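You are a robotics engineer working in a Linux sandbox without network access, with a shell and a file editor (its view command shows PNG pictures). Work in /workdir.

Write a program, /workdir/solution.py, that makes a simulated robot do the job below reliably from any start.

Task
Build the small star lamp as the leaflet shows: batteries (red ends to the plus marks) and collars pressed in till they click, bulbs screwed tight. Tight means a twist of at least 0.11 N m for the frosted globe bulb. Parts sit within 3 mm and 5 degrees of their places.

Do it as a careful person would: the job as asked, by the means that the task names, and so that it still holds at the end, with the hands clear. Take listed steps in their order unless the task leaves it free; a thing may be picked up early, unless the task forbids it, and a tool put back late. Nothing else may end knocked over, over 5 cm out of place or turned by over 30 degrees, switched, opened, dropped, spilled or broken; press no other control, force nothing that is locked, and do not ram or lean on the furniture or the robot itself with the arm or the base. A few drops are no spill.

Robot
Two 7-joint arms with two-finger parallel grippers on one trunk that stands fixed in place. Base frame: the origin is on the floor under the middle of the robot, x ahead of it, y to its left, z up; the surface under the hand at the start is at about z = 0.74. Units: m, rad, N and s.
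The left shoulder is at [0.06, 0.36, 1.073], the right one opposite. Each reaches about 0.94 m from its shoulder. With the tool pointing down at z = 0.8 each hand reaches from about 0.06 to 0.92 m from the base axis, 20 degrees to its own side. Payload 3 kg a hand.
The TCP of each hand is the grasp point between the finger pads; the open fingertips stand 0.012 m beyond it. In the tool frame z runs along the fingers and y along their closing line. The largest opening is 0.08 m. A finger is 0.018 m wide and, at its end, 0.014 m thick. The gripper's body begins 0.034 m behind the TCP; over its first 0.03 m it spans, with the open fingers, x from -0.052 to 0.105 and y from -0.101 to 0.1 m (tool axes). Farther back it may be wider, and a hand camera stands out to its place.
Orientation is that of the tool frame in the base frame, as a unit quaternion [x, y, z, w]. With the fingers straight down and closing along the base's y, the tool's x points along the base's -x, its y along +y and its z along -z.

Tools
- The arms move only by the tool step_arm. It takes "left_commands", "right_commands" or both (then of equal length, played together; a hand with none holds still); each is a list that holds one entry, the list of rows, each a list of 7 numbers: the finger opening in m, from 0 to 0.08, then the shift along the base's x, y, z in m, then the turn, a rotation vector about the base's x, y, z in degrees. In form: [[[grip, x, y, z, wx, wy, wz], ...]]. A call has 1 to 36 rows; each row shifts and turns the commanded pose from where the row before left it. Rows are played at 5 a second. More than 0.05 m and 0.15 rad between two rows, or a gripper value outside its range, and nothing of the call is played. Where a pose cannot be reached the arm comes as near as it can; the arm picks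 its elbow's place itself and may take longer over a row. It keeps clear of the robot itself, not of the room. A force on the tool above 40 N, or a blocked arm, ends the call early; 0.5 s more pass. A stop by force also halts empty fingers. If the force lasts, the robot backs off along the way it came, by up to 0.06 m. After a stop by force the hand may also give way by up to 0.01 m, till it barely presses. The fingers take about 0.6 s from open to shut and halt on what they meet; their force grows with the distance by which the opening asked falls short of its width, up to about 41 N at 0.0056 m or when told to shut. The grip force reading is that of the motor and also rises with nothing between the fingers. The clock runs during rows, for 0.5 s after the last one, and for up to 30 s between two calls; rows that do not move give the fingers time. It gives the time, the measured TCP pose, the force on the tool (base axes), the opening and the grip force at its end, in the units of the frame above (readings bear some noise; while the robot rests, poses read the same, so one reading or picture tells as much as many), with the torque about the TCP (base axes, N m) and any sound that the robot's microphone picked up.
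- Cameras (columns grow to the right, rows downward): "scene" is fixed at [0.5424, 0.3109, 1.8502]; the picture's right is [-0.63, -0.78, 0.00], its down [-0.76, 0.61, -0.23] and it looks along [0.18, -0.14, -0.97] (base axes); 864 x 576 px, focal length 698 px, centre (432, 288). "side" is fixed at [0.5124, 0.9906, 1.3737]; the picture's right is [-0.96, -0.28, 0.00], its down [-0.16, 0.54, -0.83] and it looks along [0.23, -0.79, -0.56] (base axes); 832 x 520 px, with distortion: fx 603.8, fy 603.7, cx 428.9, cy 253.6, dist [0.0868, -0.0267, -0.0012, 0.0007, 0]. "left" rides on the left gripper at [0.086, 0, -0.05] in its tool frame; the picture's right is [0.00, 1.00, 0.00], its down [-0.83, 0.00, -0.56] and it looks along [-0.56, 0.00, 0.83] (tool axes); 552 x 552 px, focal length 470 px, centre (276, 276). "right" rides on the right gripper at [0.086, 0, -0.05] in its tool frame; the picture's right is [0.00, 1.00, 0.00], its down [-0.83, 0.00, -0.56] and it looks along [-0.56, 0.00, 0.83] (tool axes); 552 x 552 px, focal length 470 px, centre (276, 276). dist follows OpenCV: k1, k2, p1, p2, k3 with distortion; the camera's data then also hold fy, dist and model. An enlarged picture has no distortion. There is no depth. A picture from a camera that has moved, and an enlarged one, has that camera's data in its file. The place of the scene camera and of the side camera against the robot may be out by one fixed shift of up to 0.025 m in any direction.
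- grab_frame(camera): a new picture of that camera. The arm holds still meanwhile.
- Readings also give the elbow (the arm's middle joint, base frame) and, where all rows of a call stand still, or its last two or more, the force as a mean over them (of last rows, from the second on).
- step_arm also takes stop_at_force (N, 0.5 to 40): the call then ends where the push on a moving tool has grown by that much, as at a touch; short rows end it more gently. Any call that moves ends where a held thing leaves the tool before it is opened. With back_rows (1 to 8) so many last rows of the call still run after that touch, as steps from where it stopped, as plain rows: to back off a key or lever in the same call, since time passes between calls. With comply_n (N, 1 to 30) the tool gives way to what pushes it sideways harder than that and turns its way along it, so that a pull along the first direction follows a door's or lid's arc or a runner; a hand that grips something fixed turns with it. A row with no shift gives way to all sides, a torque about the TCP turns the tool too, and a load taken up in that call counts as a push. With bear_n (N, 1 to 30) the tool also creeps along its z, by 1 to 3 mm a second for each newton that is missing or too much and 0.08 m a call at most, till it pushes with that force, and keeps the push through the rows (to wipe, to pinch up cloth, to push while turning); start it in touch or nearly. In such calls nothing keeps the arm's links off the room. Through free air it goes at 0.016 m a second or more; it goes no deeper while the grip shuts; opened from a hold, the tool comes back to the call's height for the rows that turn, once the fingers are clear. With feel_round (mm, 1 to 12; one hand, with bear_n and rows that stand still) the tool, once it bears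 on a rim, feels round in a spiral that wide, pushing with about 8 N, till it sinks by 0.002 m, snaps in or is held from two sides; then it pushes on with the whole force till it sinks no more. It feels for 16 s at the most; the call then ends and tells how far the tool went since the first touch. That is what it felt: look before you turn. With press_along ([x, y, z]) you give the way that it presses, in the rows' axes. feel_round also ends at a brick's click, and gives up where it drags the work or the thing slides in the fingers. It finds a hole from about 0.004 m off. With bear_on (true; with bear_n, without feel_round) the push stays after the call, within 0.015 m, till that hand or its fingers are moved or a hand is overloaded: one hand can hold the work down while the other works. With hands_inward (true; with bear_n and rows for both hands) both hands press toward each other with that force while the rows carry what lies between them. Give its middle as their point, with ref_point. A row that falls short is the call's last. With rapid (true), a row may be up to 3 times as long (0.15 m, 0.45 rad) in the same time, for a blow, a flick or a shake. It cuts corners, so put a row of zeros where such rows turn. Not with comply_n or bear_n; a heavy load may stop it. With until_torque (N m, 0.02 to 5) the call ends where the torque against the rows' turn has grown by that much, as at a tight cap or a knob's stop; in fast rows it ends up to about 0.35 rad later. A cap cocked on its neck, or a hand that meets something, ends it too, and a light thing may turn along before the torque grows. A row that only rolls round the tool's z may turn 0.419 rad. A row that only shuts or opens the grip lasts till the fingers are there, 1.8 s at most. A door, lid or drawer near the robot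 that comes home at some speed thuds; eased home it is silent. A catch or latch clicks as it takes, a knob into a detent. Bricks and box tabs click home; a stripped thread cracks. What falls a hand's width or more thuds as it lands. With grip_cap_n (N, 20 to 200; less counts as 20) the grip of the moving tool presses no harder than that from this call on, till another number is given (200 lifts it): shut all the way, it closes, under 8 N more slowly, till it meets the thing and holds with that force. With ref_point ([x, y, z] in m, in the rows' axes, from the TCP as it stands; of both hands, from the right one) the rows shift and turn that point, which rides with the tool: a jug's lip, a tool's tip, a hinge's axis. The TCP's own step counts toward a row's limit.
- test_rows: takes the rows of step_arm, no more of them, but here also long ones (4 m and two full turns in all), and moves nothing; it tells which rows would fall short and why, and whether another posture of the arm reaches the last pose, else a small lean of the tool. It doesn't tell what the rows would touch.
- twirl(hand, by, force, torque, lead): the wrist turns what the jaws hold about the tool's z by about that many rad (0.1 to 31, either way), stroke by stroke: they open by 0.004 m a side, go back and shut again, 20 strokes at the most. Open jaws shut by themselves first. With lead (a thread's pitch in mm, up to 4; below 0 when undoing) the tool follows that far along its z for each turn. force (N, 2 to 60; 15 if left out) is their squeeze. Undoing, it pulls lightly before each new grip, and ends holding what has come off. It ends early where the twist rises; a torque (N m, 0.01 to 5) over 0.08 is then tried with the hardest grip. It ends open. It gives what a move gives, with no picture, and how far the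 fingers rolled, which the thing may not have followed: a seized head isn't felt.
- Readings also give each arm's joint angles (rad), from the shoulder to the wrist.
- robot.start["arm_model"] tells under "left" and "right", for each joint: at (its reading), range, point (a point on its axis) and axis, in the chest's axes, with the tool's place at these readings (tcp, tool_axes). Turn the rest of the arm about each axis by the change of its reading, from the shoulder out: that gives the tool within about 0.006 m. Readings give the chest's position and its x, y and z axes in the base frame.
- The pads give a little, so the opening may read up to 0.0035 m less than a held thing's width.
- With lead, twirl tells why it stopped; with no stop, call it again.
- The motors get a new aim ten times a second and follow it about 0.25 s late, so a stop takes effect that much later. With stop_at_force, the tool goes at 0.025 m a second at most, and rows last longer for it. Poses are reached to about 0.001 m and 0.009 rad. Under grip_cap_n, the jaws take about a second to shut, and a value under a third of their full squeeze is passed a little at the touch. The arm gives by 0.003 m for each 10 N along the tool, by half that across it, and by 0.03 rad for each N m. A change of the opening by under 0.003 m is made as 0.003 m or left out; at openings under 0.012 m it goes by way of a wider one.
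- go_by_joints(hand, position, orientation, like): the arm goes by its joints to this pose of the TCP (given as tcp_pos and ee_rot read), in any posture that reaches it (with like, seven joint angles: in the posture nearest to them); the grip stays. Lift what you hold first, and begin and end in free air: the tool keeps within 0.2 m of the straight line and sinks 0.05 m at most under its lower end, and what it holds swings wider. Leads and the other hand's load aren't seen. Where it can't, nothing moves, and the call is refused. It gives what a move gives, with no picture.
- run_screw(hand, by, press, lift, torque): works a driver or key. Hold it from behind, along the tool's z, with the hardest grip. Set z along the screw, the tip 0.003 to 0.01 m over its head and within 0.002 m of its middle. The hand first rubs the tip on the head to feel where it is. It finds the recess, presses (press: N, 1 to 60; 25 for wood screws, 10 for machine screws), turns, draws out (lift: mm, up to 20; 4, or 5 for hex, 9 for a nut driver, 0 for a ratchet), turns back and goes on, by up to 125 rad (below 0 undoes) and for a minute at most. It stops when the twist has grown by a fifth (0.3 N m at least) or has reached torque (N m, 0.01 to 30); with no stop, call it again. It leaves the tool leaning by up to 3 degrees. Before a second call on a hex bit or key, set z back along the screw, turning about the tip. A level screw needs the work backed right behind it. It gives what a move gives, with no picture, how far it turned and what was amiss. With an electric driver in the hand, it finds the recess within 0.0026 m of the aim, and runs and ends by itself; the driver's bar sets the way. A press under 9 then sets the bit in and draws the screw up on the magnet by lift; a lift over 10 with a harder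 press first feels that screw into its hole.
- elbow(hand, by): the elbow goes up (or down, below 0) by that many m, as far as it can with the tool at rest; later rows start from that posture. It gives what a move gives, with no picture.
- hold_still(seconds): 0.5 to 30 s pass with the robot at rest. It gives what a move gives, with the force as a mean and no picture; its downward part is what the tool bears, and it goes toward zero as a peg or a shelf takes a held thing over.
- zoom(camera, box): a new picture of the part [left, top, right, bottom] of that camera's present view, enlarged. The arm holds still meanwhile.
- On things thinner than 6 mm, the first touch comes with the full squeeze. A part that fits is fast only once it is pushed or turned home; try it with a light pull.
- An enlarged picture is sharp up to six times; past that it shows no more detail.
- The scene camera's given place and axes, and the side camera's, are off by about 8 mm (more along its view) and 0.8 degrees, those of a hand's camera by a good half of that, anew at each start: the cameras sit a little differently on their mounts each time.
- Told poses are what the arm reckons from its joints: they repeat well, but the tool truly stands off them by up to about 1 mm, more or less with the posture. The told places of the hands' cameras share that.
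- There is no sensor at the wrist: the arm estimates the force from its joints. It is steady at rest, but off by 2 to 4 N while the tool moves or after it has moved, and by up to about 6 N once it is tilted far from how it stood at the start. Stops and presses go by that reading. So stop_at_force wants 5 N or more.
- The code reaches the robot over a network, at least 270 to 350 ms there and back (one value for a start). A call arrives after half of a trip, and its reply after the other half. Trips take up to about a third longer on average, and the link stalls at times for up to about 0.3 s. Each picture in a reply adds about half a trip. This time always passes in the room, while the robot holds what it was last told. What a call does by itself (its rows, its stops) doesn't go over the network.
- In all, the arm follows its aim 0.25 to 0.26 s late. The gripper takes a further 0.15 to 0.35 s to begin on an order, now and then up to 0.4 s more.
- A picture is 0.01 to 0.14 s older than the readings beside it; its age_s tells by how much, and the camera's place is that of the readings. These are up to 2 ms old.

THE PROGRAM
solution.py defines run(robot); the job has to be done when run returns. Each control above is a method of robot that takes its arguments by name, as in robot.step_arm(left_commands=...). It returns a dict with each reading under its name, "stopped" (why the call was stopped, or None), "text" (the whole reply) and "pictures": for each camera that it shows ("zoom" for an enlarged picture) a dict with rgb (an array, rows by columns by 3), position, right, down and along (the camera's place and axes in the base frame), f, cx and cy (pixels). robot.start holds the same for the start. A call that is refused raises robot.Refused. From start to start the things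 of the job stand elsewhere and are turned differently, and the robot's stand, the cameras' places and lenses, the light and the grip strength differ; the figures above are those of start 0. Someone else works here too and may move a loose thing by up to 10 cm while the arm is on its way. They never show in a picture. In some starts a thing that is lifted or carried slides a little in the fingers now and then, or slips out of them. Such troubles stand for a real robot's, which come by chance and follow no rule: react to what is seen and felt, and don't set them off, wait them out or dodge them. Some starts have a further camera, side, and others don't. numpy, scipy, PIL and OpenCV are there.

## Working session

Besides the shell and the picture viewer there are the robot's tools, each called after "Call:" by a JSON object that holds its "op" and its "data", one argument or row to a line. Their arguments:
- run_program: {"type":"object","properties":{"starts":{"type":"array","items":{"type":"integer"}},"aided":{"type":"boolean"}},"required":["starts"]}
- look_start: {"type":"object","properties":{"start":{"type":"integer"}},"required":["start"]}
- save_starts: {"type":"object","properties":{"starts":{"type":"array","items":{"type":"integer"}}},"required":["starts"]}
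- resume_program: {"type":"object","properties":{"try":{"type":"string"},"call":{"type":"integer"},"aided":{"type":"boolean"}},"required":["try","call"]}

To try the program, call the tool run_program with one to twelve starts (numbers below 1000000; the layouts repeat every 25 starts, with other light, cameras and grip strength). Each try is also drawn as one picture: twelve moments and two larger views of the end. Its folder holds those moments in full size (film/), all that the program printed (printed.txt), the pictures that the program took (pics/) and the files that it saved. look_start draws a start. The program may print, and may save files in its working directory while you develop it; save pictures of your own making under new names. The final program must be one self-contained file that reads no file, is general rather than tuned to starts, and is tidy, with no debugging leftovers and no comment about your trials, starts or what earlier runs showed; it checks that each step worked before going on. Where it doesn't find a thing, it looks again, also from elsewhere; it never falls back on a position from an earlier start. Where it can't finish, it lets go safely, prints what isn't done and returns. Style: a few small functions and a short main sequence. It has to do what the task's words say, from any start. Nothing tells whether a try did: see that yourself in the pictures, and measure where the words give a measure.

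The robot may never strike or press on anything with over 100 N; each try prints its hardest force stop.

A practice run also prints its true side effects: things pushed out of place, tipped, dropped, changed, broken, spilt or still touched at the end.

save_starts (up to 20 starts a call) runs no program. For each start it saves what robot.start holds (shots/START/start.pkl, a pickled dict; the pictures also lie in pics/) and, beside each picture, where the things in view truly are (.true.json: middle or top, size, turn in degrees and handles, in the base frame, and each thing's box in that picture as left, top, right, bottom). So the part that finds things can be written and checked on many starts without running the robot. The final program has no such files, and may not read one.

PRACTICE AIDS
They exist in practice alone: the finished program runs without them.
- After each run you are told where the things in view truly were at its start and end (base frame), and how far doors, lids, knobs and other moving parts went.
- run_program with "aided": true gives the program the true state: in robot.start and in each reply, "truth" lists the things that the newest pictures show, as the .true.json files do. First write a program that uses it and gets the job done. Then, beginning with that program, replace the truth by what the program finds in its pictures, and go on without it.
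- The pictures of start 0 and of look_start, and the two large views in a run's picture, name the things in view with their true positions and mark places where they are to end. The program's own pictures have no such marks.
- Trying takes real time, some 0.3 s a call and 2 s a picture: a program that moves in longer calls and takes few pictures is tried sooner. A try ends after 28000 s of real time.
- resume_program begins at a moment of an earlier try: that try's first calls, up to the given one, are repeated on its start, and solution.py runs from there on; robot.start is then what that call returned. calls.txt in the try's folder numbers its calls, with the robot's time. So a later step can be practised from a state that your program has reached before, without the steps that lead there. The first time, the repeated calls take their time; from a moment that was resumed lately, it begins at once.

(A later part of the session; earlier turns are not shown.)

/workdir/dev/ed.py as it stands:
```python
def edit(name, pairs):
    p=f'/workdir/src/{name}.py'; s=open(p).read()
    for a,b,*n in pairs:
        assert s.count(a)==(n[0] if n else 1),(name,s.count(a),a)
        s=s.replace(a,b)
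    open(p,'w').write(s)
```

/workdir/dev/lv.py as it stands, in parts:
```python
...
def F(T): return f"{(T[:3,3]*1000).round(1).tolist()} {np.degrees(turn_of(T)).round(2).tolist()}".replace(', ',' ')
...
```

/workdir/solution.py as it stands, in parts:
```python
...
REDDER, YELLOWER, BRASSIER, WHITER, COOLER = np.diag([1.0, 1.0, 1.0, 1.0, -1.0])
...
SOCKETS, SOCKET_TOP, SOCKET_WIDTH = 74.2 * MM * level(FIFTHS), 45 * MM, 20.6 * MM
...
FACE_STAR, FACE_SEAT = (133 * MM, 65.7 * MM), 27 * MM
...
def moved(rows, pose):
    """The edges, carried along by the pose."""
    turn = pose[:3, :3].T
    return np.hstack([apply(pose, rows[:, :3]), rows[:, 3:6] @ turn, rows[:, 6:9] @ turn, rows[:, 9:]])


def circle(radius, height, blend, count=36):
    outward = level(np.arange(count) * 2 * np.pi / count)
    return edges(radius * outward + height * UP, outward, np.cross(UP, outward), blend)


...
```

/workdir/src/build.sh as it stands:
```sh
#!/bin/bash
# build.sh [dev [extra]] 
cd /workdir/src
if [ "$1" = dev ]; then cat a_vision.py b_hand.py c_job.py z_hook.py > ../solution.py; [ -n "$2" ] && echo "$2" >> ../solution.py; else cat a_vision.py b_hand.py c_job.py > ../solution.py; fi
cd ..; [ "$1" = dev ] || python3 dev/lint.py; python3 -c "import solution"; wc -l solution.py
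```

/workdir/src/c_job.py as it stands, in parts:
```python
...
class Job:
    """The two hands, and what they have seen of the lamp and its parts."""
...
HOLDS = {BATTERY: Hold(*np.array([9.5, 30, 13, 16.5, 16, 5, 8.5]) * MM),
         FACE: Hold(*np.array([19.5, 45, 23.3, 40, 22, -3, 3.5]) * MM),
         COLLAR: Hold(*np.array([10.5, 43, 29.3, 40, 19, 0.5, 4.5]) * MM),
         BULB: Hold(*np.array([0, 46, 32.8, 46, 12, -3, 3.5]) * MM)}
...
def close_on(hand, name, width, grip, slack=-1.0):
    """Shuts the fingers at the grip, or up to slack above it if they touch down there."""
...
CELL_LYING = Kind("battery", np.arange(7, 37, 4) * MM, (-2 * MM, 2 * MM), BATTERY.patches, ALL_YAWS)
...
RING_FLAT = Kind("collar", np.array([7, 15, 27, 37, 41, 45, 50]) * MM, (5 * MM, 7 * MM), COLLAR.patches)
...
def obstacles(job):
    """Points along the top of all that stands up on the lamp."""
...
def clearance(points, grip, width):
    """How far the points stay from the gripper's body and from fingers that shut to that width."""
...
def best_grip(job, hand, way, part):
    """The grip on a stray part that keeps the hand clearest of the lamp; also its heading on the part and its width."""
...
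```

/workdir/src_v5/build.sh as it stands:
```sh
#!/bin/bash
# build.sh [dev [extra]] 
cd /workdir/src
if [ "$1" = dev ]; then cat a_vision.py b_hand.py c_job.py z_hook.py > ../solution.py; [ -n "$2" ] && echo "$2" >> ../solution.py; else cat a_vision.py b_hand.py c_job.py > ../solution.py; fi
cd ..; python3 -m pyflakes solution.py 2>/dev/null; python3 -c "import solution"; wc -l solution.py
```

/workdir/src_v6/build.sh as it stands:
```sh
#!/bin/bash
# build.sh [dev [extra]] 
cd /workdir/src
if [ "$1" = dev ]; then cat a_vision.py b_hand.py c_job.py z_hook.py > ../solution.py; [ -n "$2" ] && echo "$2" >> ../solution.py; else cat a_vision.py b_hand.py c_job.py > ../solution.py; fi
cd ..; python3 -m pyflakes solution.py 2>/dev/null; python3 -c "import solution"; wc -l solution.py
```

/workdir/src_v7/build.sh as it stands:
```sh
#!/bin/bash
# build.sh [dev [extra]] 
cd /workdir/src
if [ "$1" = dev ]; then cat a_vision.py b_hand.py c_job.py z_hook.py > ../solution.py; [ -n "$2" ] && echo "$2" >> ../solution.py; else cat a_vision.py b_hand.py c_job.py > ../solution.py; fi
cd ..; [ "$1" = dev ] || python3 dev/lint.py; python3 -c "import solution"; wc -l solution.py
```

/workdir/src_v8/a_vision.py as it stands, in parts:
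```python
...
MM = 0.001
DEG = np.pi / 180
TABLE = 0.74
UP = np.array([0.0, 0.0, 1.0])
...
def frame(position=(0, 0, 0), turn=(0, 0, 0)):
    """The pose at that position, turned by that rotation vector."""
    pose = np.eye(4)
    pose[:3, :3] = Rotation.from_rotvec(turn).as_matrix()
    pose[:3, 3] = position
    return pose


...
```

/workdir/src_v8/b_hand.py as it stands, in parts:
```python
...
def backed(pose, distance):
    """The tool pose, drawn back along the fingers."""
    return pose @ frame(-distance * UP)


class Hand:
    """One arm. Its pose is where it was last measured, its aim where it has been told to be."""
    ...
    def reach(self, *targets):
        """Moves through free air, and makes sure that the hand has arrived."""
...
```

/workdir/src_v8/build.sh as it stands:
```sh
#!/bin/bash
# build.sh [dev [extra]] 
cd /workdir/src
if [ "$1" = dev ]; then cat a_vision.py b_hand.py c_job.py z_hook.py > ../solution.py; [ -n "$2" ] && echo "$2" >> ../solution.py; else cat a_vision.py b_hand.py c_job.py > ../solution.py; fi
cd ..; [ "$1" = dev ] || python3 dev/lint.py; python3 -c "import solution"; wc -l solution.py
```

View /workdir/view/v.png

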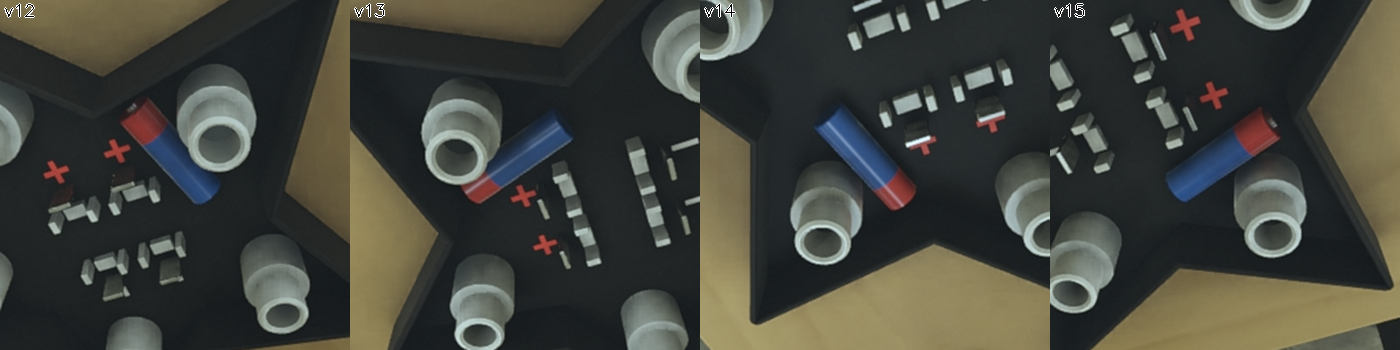

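```bash
cd /workdir; python3 - <<'E'
import sys; sys.path.insert(0,'/workdir/dev')
from ed import edit
edit('c_job',[
('''    """Shuts the fingers at the grip, or up to slack above it if they touch down there."""
    hand.reach(backed(grip, 0.02))
''','''    """Feels its way to the grip and shuts the fingers there, or up to slack above it if they touch down sooner."""
'''),
('''    close_on(hand, kind.name, HOLDS[kind].width, grip)
''','''    hand.reach(backed(grip, 0.02))
    close_on(hand, kind.name, HOLDS[kind].width, grip)
'''),
('''[(0, 13, 16), (180, 13, 16), (90''','''[(0, 13, 22), (180, 13, 22), (90'''),
('''np.mgrid[-play:play:5j,''','''np.mgrid[-play:play:9j,'''),
])
E
src/build.sh; src/build.sh dev "_S.update(drops=dict(battery=2), span=(0.35,0.95), stop='calibrate', maxfail=12, peek=1)"; cd dev; python3 - <<'E'
from lv import *
import time
job=Job.__new__(Job); job.lamp=frame((0.7205,0.1268,TABLE),-2*DEG*UP); job.fitted=[]; job.faced=False; job.bulbs={}; job.groped=[]
h=Hand.__new__(Hand); h.sign=1; h.shoulder=np.array([0.06,0.36,1.073])
for way,part in ((CELL_LYING,frame((0.6825,0.0975,0.755),-72*DEG*UP)),(RING_FLAT,frame((0.6825,0.0975,0.777)))):
    t=time.time(); g,turn,w=best_grip(job,h,way,part); print(F(np.linalg.inv(part)@g),turn/DEG,w,clearance(obstacles(job),g,w).min()/MM,'%.1f s'%(time.time()-t))
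E
```

```text
unused set()
1417 solution.py
1530 solution.py
[-22.0 2.0 9.0] [-2.44 179.98 0.0] 0.0 0.013000000000000001 0.7259593051378611 0.0 s
[0.0 0.0 9.0] [-68.88 166.3 0.0] 45.0 0.029500000000000002 4.392685044705025 0.3 s
```

Call:
{"op": "run_program", "data": {
  "starts": [41,13,14,2,5,7],
  "aided": true
}}

```text
start 41: the program ran to its end; ended at 681 s after 297 calls; force stops 1, the hardest at 40 N; side effects: sl pan is still touched; picture: runs/044_start41/film.png
truly, at the start (base frame, m): black star pan middle [0.734, 0.127, 0.762], turned -92.0 degrees; copper star face middle [0.765, 0.481, 0.753], turned -102.0 degrees; blue battery middle [0.638, -0.078, 0.753], turned -79.0 degrees; blue battery middle [0.679, -0.07, 0.753], turned -79.0 degrees; brass collar middle [0.746, -0.058, 0.747], turned -100.0 degrees; brass collar middle [0.745, -0.132, 0.747], turned -90.0 degrees; brass collar middle [0.707, -0.207, 0.747], turned -64.0 degrees; brass collar middle [0.617, -0.154, 0.747], turned -90.0 degrees; brass collar middle [0.618, -0.21, 0.747], turned -107.0 degrees; frosted globe bulb middle [0.883, -0.092, 0.773], turned -92.0 degrees; frosted globe bulb middle [0.881, -0.16, 0.773], turned -92.0 degrees; frosted globe bulb middle [0.88, -0.228, 0.773], turned -92.0 degrees; frosted globe bulb middle [0.818, -0.124, 0.773], turned -92.0 degrees; frosted globe bulb middle [0.816, -0.192, 0.773], turned -92.0 degrees; gingerbread fence middle [0.699, -0.397, 0.77], turned -90.0 degrees; flat-topped fir biscuit middle [0.749, -0.402, 0.785], turned -90.0 degrees
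truly, at the end (base frame, m): black star pan middle [0.73, 0.136, 0.762], turned -92.0 degrees; copper star face middle [0.765, 0.481, 0.753], turned -102.0 degrees; blue battery middle [0.731, 0.136, 0.756], turned -93.0 degrees; blue battery middle [0.705, 0.073, 0.761], turned -50.0 degrees; brass collar middle [0.746, -0.058, 0.747], turned -100.0 degrees; brass collar middle [0.745, -0.132, 0.747], turned -90.0 degrees; brass collar middle [0.707, -0.207, 0.747], turned -64.0 degrees; brass collar middle [0.617, -0.154, 0.747], turned -90.0 degrees; brass collar middle [0.618, -0.21, 0.747], turned -107.0 degrees; frosted globe bulb middle [0.883, -0.092, 0.773], turned -92.0 degrees; frosted globe bulb middle [0.881, -0.16, 0.773], turned -92.0 degrees; frosted globe bulb middle [0.88, -0.228, 0.773], turned -92.0 degrees; frosted globe bulb middle [0.818, -0.124, 0.773], turned -92.0 degrees; frosted globe bulb middle [0.816, -0.192, 0.773], turned -92.0 degrees; battery rest middle [0.658, -0.073, 0.744], turned -79.0 degrees; bulb stand middle [0.849, -0.159, 0.75], turned -92.0 degrees
fit_battery: the battery slipped out of the fingers
gather: the fingers met something beside the battery
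fit_battery: the battery slipped out of the fingers
fit_battery: no battery is to be seen
gather: the fingers met something beside the battery
fit_battery: no battery is to be seen
solution.py:1499: RuntimeWarning: invalid value encountered in arccos
  _wrap('best_grip', lambda r, job, h, way, part: _log('  grip', _f(np.linalg.inv(part) @ r[0])[:20], 'turn %.0f w %.0f lean %.0f' % (r[1]/DEG, r[2]/MM, np.arccos(-r[0][2,2])/DEG), 'clear %.1f' % (clearance(obstacles(job), r[0], r[2]).min()/MM)))
gather: the fingers missed the battery
fit_battery: no battery is to be seen
gather: the fingers missed the battery
fit_battery: no battery is to be seen
gather: the fingers met something beside the battery
fit_battery: no battery is to be seen
dev: too many setbacks

start 13: the program ran to its end; ended at 300 s after 132 calls; force stops 0; side effects: none; picture: runs/044_start13/film.png
truly, at the start (base frame, m): black star pan middle [0.716, 0.124, 0.762], turned -90.0 degrees; copper star face middle [0.757, 0.464, 0.753], turned -97.0 degrees; blue battery middle [0.6, -0.067, 0.753], turned -72.0 degrees; blue battery middle [0.639, -0.054, 0.753], turned -72.0 degrees; brass collar middle [0.722, -0.075, 0.747], turned -104.0 degrees; brass collar middle [0.747, -0.134, 0.747], turned -89.0 degrees; brass collar middle [0.734, -0.248, 0.747], turned -81.0 degrees; brass collar middle [0.657, -0.142, 0.747], turned -66.0 degrees; brass collar middle [0.646, -0.238, 0.747], turned -120.0 degrees; frosted globe bulb middle [0.882, -0.079, 0.773], turned -87.0 degrees; frosted globe bulb middle [0.885, -0.147, 0.773], turned -87.0 degrees; frosted globe bulb middle [0.889, -0.215, 0.773], turned -87.0 degrees; frosted globe bulb middle [0.82, -0.117, 0.773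], turned -87.0 degrees; frosted globe bulb middle [0.823, -0.184, 0.773], turned -87.0 degrees; gingerbread fence middle [0.699, -0.397, 0.77], turned -90.0 degrees; flat-topped fir biscuit middle [0.749, -0.402, 0.785], turned -90.0 degrees
truly, at the end (base frame, m): black star pan middle [0.715, 0.124, 0.762], turned -90.0 degrees; copper star face middle [0.757, 0.464, 0.753], turned -97.0 degrees; blue battery middle [0.688, 0.124, 0.756], turned -90.0 degrees; blue battery middle [0.717, 0.124, 0.756], turned -90.0 degrees; brass collar middle [0.722, -0.075, 0.747], turned -104.0 degrees; brass collar middle [0.747, -0.134, 0.747], turned -89.0 degrees; brass collar middle [0.734, -0.248, 0.747], turned -81.0 degrees; brass collar middle [0.657, -0.142, 0.747], turned -66.0 degrees; brass collar middle [0.646, -0.238, 0.747], turned -120.0 degrees; frosted globe bulb middle [0.882, -0.079, 0.773], turned -87.0 degrees; frosted globe bulb middle [0.885, -0.147, 0.773], turned -87.0 degrees; frosted globe bulb middle [0.889, -0.215, 0.773], turned -87.0 degrees; frosted globe bulb middle [0.82, -0.117, 0.773], turned -87.0 degrees; frosted globe bulb middle [0.823, -0.184, 0.773], turned -87.0 degrees; gingerbread man middle [0.699, -0.5, 0.785], turned -90.0 degrees; gingerbread fence middle [0.699, -0.397, 0.77], turned -90.0 degrees
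fit_battery: the battery slipped out of the fingers
fit_battery: the battery slipped out of the fingers
Not done: face, collars, bulbs (dev stop).

start 14: the program ran to its end; ended at 283 s after 132 calls; force stops 0; side effects: none; picture: runs/044_start14/film.png
truly, at the start (base frame, m): black star pan middle [0.797, 0.148, 0.762], turned -94.0 degrees; copper star face middle [0.777, 0.462, 0.753], turned -83.0 degrees; blue battery middle [0.63, -0.048, 0.753], turned -89.0 degrees; blue battery middle [0.671, -0.047, 0.753], turned -89.0 degrees; brass collar middle [0.728, -0.06, 0.747], turned -102.0 degrees; brass collar middle [0.729, -0.131, 0.747], turned -85.0 degrees; brass collar middle [0.731, -0.199, 0.747], turned -110.0 degrees; brass collar middle [0.592, -0.132, 0.747], turned -67.0 degrees; brass collar middle [0.673, -0.199, 0.747], turned -60.0 degrees; frosted globe bulb middle [0.866, -0.062, 0.773], turned -92.0 degrees; frosted globe bulb middle [0.863, -0.13, 0.773], turned -92.0 degrees; frosted globe bulb middle [0.861, -0.198, 0.773], turned -92.0 degrees; frosted globe bulb middle [0.801, -0.093, 0.773], turned -92.0 degrees; frosted globe bulb middle [0.798, -0.161, 0.773], turned -92.0 degrees; gingerbread fence middle [0.699, -0.397, 0.77], turned -90.0 degrees; flat-topped fir biscuit middle [0.749, -0.402, 0.785], turned -90.0 degrees
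truly, at the end (base frame, m): black star pan middle [0.797, 0.148, 0.762], turned -94.0 degrees; copper star face middle [0.777, 0.462, 0.753], turned -83.0 degrees; blue battery middle [0.77, 0.15, 0.756], turned -94.0 degrees; blue battery middle [0.799, 0.147, 0.756], turned -94.0 degrees; brass collar middle [0.728, -0.06, 0.747], turned -102.0 degrees; brass collar middle [0.729, -0.131, 0.747], turned -85.0 degrees; brass collar middle [0.731, -0.199, 0.747], turned -110.0 degrees; brass collar middle [0.592, -0.132, 0.747], turned -67.0 degrees; brass collar middle [0.673, -0.199, 0.747], turned -60.0 degrees; frosted globe bulb middle [0.866, -0.062, 0.773], turned -92.0 degrees; frosted globe bulb middle [0.863, -0.13, 0.773], turned -92.0 degrees; frosted globe bulb middle [0.861, -0.198, 0.773], turned -92.0 degrees; frosted globe bulb middle [0.801, -0.093, 0.773], turned -92.0 degrees; frosted globe bulb middle [0.798, -0.161, 0.773], turned -92.0 degrees; gingerbread man middle [0.699, -0.5, 0.785], turned -90.0 degrees; gingerbread fence middle [0.699, -0.397, 0.77], turned -90.0 degrees
fit_battery: the battery slipped out of the fingers
fit_battery: the battery slipped out of the fingers
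Not done: face, collars, bulbs (dev stop).

start 2: the program ran to its end; ended at 1566 s after 619 calls; force stops 1, the hardest at 40 N; side effects: none; picture: runs/044_start2/film.png
truly, at the start (base frame, m): black star pan middle [0.711, 0.135, 0.762], turned -81.0 degrees; copper star face middle [0.784, 0.467, 0.753], turned -94.0 degrees; blue battery middle [0.613, -0.071, 0.753], turned -94.0 degrees; blue battery middle [0.654, -0.074, 0.753], turned -94.0 degrees; brass collar middle [0.716, -0.046, 0.747], turned -86.0 degrees; brass collar middle [0.746, -0.114, 0.747], turned -128.0 degrees; brass collar middle [0.704, -0.233, 0.747], turned -102.0 degrees; brass collar middle [0.597, -0.157, 0.747], turned -108.0 degrees; brass collar middle [0.726, -0.172, 0.747], turned -110.0 degrees; frosted globe bulb middle [0.892, -0.109, 0.773], turned -85.0 degrees; frosted globe bulb middle [0.897, -0.177, 0.773], turned -85.0 degrees; frosted globe bulb middle [0.903, -0.245, 0.773], turned -85.0 degrees; frosted globe bulb middle [0.831, -0.148, 0.773], turned -85.0 degrees; frosted globe bulb middle [0.836, -0.216, 0.773], turned -85.0 degrees; gingerbread fence middle [0.699, -0.397, 0.77], turned -90.0 degrees; battery rest middle [0.634, -0.072, 0.744], turned -94.0 degrees
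truly, at the end (base frame, m): black star pan middle [0.709, 0.145, 0.762], turned -82.0 degrees; copper star face middle [0.784, 0.467, 0.753], turned -94.0 degrees; blue battery middle [0.711, 0.145, 0.756], turned -81.0 degrees; blue battery middle [0.711, 0.066, 0.771], turned -38.0 degrees; brass collar middle [0.716, -0.046, 0.747], turned -86.0 degrees; brass collar middle [0.746, -0.114, 0.747], turned -128.0 degrees; brass collar middle [0.704, -0.233, 0.747], turned -102.0 degrees; brass collar middle [0.597, -0.157, 0.747], turned -108.0 degrees; brass collar middle [0.726, -0.172, 0.747], turned -110.0 degrees; frosted globe bulb middle [0.892, -0.109, 0.773], turned -85.0 degrees; frosted globe bulb middle [0.897, -0.177, 0.773], turned -85.0 degrees; frosted globe bulb middle [0.903, -0.245, 0.773], turned -85.0 degrees; frosted globe bulb middle [0.831, -0.148, 0.773], turned -85.0 degrees; frosted globe bulb middle [0.836, -0.216, 0.773], turned -85.0 degrees; gingerbread man middle [0.699, -0.5, 0.785], turned -90.0 degrees; gingerbread fence middle [0.699, -0.397, 0.77], turned -90.0 degrees
fit_battery: the battery slipped out of the fingers
fit_battery: the battery slipped out of the fingers
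gather: the fingers missed the battery
fit_battery: no battery is to be seen
gather: the fingers missed the battery
fit_battery: no battery is to be seen
gather: the fingers missed the battery
fit_battery: no battery is to be seen
fit_battery: no battery is to be seen
fit_battery: no battery is to be seen
fit_battery: no battery is to be seen
fit_battery: no battery is to be seen
dev: too many setbacks

start 5: the program ran to its end; ended at 310 s after 142 calls; force stops 0; side effects: none; picture: runs/044_start5/film.png
truly, at the start (base frame, m): black star pan middle [0.747, 0.162, 0.762], turned -90.0 degrees; copper star face middle [0.757, 0.477, 0.753], turned -88.0 degrees; blue battery middle [0.617, -0.033, 0.753], turned -94.0 degrees; blue battery middle [0.658, -0.035, 0.753], turned -93.0 degrees; brass collar middle [0.743, -0.028, 0.747], turned -75.0 degrees; brass collar middle [0.708, -0.129, 0.747], turned -86.0 degrees; brass collar middle [0.745, -0.18, 0.747], turned -87.0 degrees; brass collar middle [0.638, -0.122, 0.747], turned -55.0 degrees; brass collar middle [0.733, -0.25, 0.747], turned -59.0 degrees; frosted globe bulb middle [0.875, -0.068, 0.773], turned -72.0 degrees; frosted globe bulb middle [0.895, -0.133, 0.773], turned -72.0 degrees; frosted globe bulb middle [0.916, -0.198, 0.773], turned -72.0 degrees; frosted globe bulb middle [0.824, -0.12, 0.773], turned -72.0 degrees; frosted globe bulb middle [0.845, -0.185, 0.773], turned -72.0 degrees; gingerbread fence middle [0.699, -0.397, 0.77], turned -90.0 degrees; flat-topped fir biscuit middle [0.749, -0.402, 0.785], turned -90.0 degrees
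truly, at the end (base frame, m): black star pan middle [0.748, 0.162, 0.762], turned -90.0 degrees; copper star face middle [0.757, 0.477, 0.753], turned -88.0 degrees; blue battery middle [0.72, 0.162, 0.756], turned -89.0 degrees; blue battery middle [0.75, 0.162, 0.756], turned -89.0 degrees; brass collar middle [0.743, -0.028, 0.747], turned -75.0 degrees; brass collar middle [0.708, -0.129, 0.747], turned -86.0 degrees; brass collar middle [0.745, -0.18, 0.747], turned -87.0 degrees; brass collar middle [0.638, -0.122, 0.747], turned -55.0 degrees; brass collar middle [0.733, -0.25, 0.747], turned -59.0 degrees; frosted globe bulb middle [0.875, -0.068, 0.773], turned -72.0 degrees; frosted globe bulb middle [0.895, -0.133, 0.773], turned -72.0 degrees; frosted globe bulb middle [0.916, -0.198, 0.773], turned -72.0 degrees; frosted globe bulb middle [0.824, -0.12, 0.773], turned -72.0 degrees; frosted globe bulb middle [0.845, -0.185, 0.773], turned -72.0 degrees; gingerbread man middle [0.699, -0.5, 0.785], turned -90.0 degrees; gingerbread fence middle [0.699, -0.397, 0.77], turned -90.0 degrees
fit_battery: the battery slipped out of the fingers
fit_battery: the battery slipped out of the fingers
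Not done: face, collars, bulbs (dev stop).

start 7: the program ran to its end; ended at 679 s after 303 calls; force stops 0; side effects: sl pan is still touched; picture: runs/044_start7/film.png
truly, at the start (base frame, m): black star pan middle [0.734, 0.158, 0.762], turned -86.0 degrees; copper star face middle [0.782, 0.459, 0.753], turned -96.0 degrees; blue battery middle [0.59, -0.063, 0.753], turned -76.0 degrees; blue battery middle [0.63, -0.052, 0.753], turned -75.0 degrees; brass collar middle [0.688, -0.039, 0.747], turned -85.0 degrees; brass collar middle [0.718, -0.135, 0.747], turned -97.0 degrees; brass collar middle [0.706, -0.247, 0.747], turned -85.0 degrees; brass collar middle [0.626, -0.135, 0.747], turned -68.0 degrees; brass collar middle [0.634, -0.245, 0.747], turned -65.0 degrees; frosted globe bulb middle [0.865, -0.089, 0.773], turned -88.0 degrees; frosted globe bulb middle [0.868, -0.157, 0.773], turned -88.0 degrees; frosted globe bulb middle [0.871, -0.225, 0.773], turned -88.0 degrees; frosted globe bulb middle [0.803, -0.126, 0.773], turned -88.0 degrees; frosted globe bulb middle [0.805, -0.194, 0.773], turned -88.0 degrees; battery rest middle [0.61, -0.057, 0.744], turned -76.0 degrees; gingerbread fence middle [0.699, -0.397, 0.77], turned -90.0 degrees
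truly, at the end (base frame, m): black star pan middle [0.732, 0.159, 0.762], turned -86.0 degrees; copper star face middle [0.782, 0.459, 0.753], turned -96.0 degrees; blue battery middle [0.734, 0.159, 0.756], turned -85.0 degrees; blue battery middle [0.761, 0.195, 0.752], turned -36.0 degrees; brass collar middle [0.688, -0.039, 0.747], turned -85.0 degrees; brass collar middle [0.718, -0.135, 0.747], turned -97.0 degrees; brass collar middle [0.706, -0.247, 0.747], turned -85.0 degrees; brass collar middle [0.626, -0.135, 0.747], turned -68.0 degrees; brass collar middle [0.634, -0.245, 0.747], turned -65.0 degrees; frosted globe bulb middle [0.865, -0.089, 0.773], turned -88.0 degrees; frosted globe bulb middle [0.868, -0.157, 0.773], turned -88.0 degrees; frosted globe bulb middle [0.871, -0.225, 0.773], turned -88.0 degrees; frosted globe bulb middle [0.803, -0.126, 0.773], turned -88.0 degrees; frosted globe bulb middle [0.805, -0.194, 0.773], turned -88.0 degrees; leaflet middle [1.061, 0.209, 0.873], turned -98.0 degrees; battery rest middle [0.609, -0.057, 0.744], turned -75.0 degrees
fit_battery: the battery slipped out of the fingers
fit_battery: the battery slipped out of the fingers
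gather: the fingers met something beside the battery
fit_battery: no battery is to be seen
gather: the fingers met something beside the battery
fit_battery: no battery is to be seen
gather: the fingers met something beside the battery
fit_battery: no battery is to be seen
gather: the fingers met something beside the battery
fit_battery: no battery is to be seen
gather: the fingers met something beside the battery
fit_battery: no battery is to be seen
dev: too many setbacks
```

```bash
cd /workdir; for s in 41 2 7 13 14 5; do echo "--- $s"; grep -E "stray \(|  grip |setback|  l \[18\]" runs/044_start$s/log.txt | grep -vE 'no battery|slipped' | sed -E "s/^\[[^]]*\] +//; s/'//g; s/v[0-9]+ stray \(battery, //; s/ f \[.*//; s/!!!! setback the fingers//" | cut -c1-100 | awk '/^\[/{printf "\n"} {printf "%s | ", $0}' | head -5 | cut -c1-230; echo; done
```

```text
--- 41

[715.0 57.5 771.0] [0.0 0.0 -60.0], truth [0.717, 0.054, 0.765] yaw -48.0 tilt 116) | grip [-5.5 -2.0 6.0] [-0. turn 0 w 13 lean 0 clear -3.7 | l [18] [0.7116, 0.0618, 0.7875] |  met something beside the battery | 
[690.0 22.5 747.0] [0.0 0.0 -84.0], truth [0.69, 0.021, 0.747] yaw -85.0 tilt 57) | grip [5.5 0.0 9.0] [0.6 1 turn 0 w 13 lean 0 clear 3.5 | 
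[715.0 57.5 771.0] [0.0 0.0 -60.0], truth [0.717, 0.054, 0.765] yaw -48.0 tilt 116) | grip [-22.0 2.0 6.0] [-1. turn 0 w 13 lean 0 clear -5.3 | l [18] [0.7058, 0.0784, 0.7877] |  met something beside the battery | 
[715.0 57.5 771.0] [0.0 0.0 -48.0], truth [0.717, 0.054, 0.765] yaw -48.0 tilt 116) | grip [2.0 4.0 6.0] [-127. turn 90 w 49 lean nan clear -1.2 |  missed the battery | 

--- 2

[707.5 60.0 775.0] [0.0 0.0 -36.0], truth [0.712, 0.058, 0.768] yaw -37.0 tilt 56) | grip [-11.0 -2.0 6.0] [18 turn 180 w 13 lean 0 clear -1.0 |  missed the battery | 
[712.5 65.0 775.0] [0.0 0.0 -48.0], truth [0.716, 0.061, 0.768] yaw -37.0 tilt 54) | grip [-22.0 2.0 9.0] [-1. turn 0 w 13 lean 0 clear -3.0 |  missed the battery | 
[710.0 65.0 775.0] [0.0 0.0 -36.0], truth [0.716, 0.061, 0.767] yaw -37.0 tilt 54) | grip [2.0 4.0 6.0] [-127. turn 90 w 49 lean 0 clear -0.9 |  missed the battery | 

--- 7

[735.0 162.5 763.0] [0.0 0.0 -84.0], truth [0.734, 0.163, 0.762] yaw -84.0 tilt 36) | grip [5.5 0.0 9.0] [0.6 1 turn 0 w 13 lean 0 clear 3.9 | 
[762.5 192.5 755.0] [0.0 0.0 -36.0], truth [0.762, 0.194, 0.752] yaw -37.0 tilt 19) | grip [-22.0 0.0 6.0] [-1. turn 0 w 13 lean 0 clear -2.4 | l [18] [0.7448, 0.2052, 0.7791] |  met something beside the battery | 
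[760.0 195.0 755.0] [0.0 0.0 -36.0], truth [0.761, 0.195, 0.752] yaw -36.0 tilt 21) | grip [5.5 0.0 6.0] [0.3 1 turn 0 w 13 lean 0 clear -3.8 | l [18] [0.7654, 0.191, 0.7873] |  met something beside the battery | 
[760.0 195.0 755.0] [0.0 0.0 -36.0], truth [0.761, 0.195, 0.752] yaw -36.0 tilt 21) | grip [-11.0 -2.0 9.0] [-0 turn 0 w 13 lean 0 clear -5.2 | l [18] [0.7503, 0.1994, 0.7868] |  met something beside the battery | 

--- 13

[730.0 85.0 755.0] [-0.0 -0.0 -144.0], truth [0.731, 0.083, 0.752] yaw -145.0 tilt 131) | grip [2.0 -2.0 9.0] [-127 turn 90 w 49 lean 0 clear 1.4 | 
[712.5 242.5 751.0] [0.0 0.0 48.0], truth [0.713, 0.243, 0.747] yaw 43.0 tilt 38) | grip [0.0 4.0 9.0] [127.1 turn 270 w 49 lean 0 clear 6.7 | !!!! setback dev stop | 

--- 14

[812.5 145.0 755.0] [0.0 0.0 180.0], truth [0.813, 0.146, 0.752] yaw 178.0 tilt 139) | grip [-11.0 0.0 9.0] [0.3 turn 0 w 13 lean 6 clear 7.6 | !!!! setback dev stop | 

--- 5

[747.5 162.5 763.0] [0.0 0.0 -84.0], truth [0.748, 0.162, 0.762] yaw -90.0 tilt 18) | grip [-0.0 0.0 9.0] [-0.0 turn 0 w 13 lean 0 clear 3.2 | 
[767.5 167.5 755.0] [0.0 0.0 12.0], truth [0.768, 0.167, 0.752] yaw 10.0 tilt 88) | grip [5.5 0.0 9.0] [180.0 turn 180 w 13 lean 0 clear 5.4 | !!!! setback dev stop | 
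```

```bash
cd /workdir; python3 - <<'E'
import sys; sys.path.insert(0,'/workdir/dev')
from ed import edit
edit('c_job',[
('''             for index, place in enumerate(SOCKETS)]
''','''             for index, place in enumerate(SOCKETS)]
    tops += [moved(circle(15 * MM, FACE_SEAT, WHITER), frame(place)) for place in SOCKETS]
'''),
])
E
src/build.sh; rm -rf src_v9; cp -r src src_v9; cp solution.py dev/final_v9.py; grep -nE 'open\(|pickle|_S\b|truth' solution.py; md5sum solution.py
```

```text
unused set()
1418 solution.py
8a2ccb275b770b0d53dca7075581f3f4  solution.py
```

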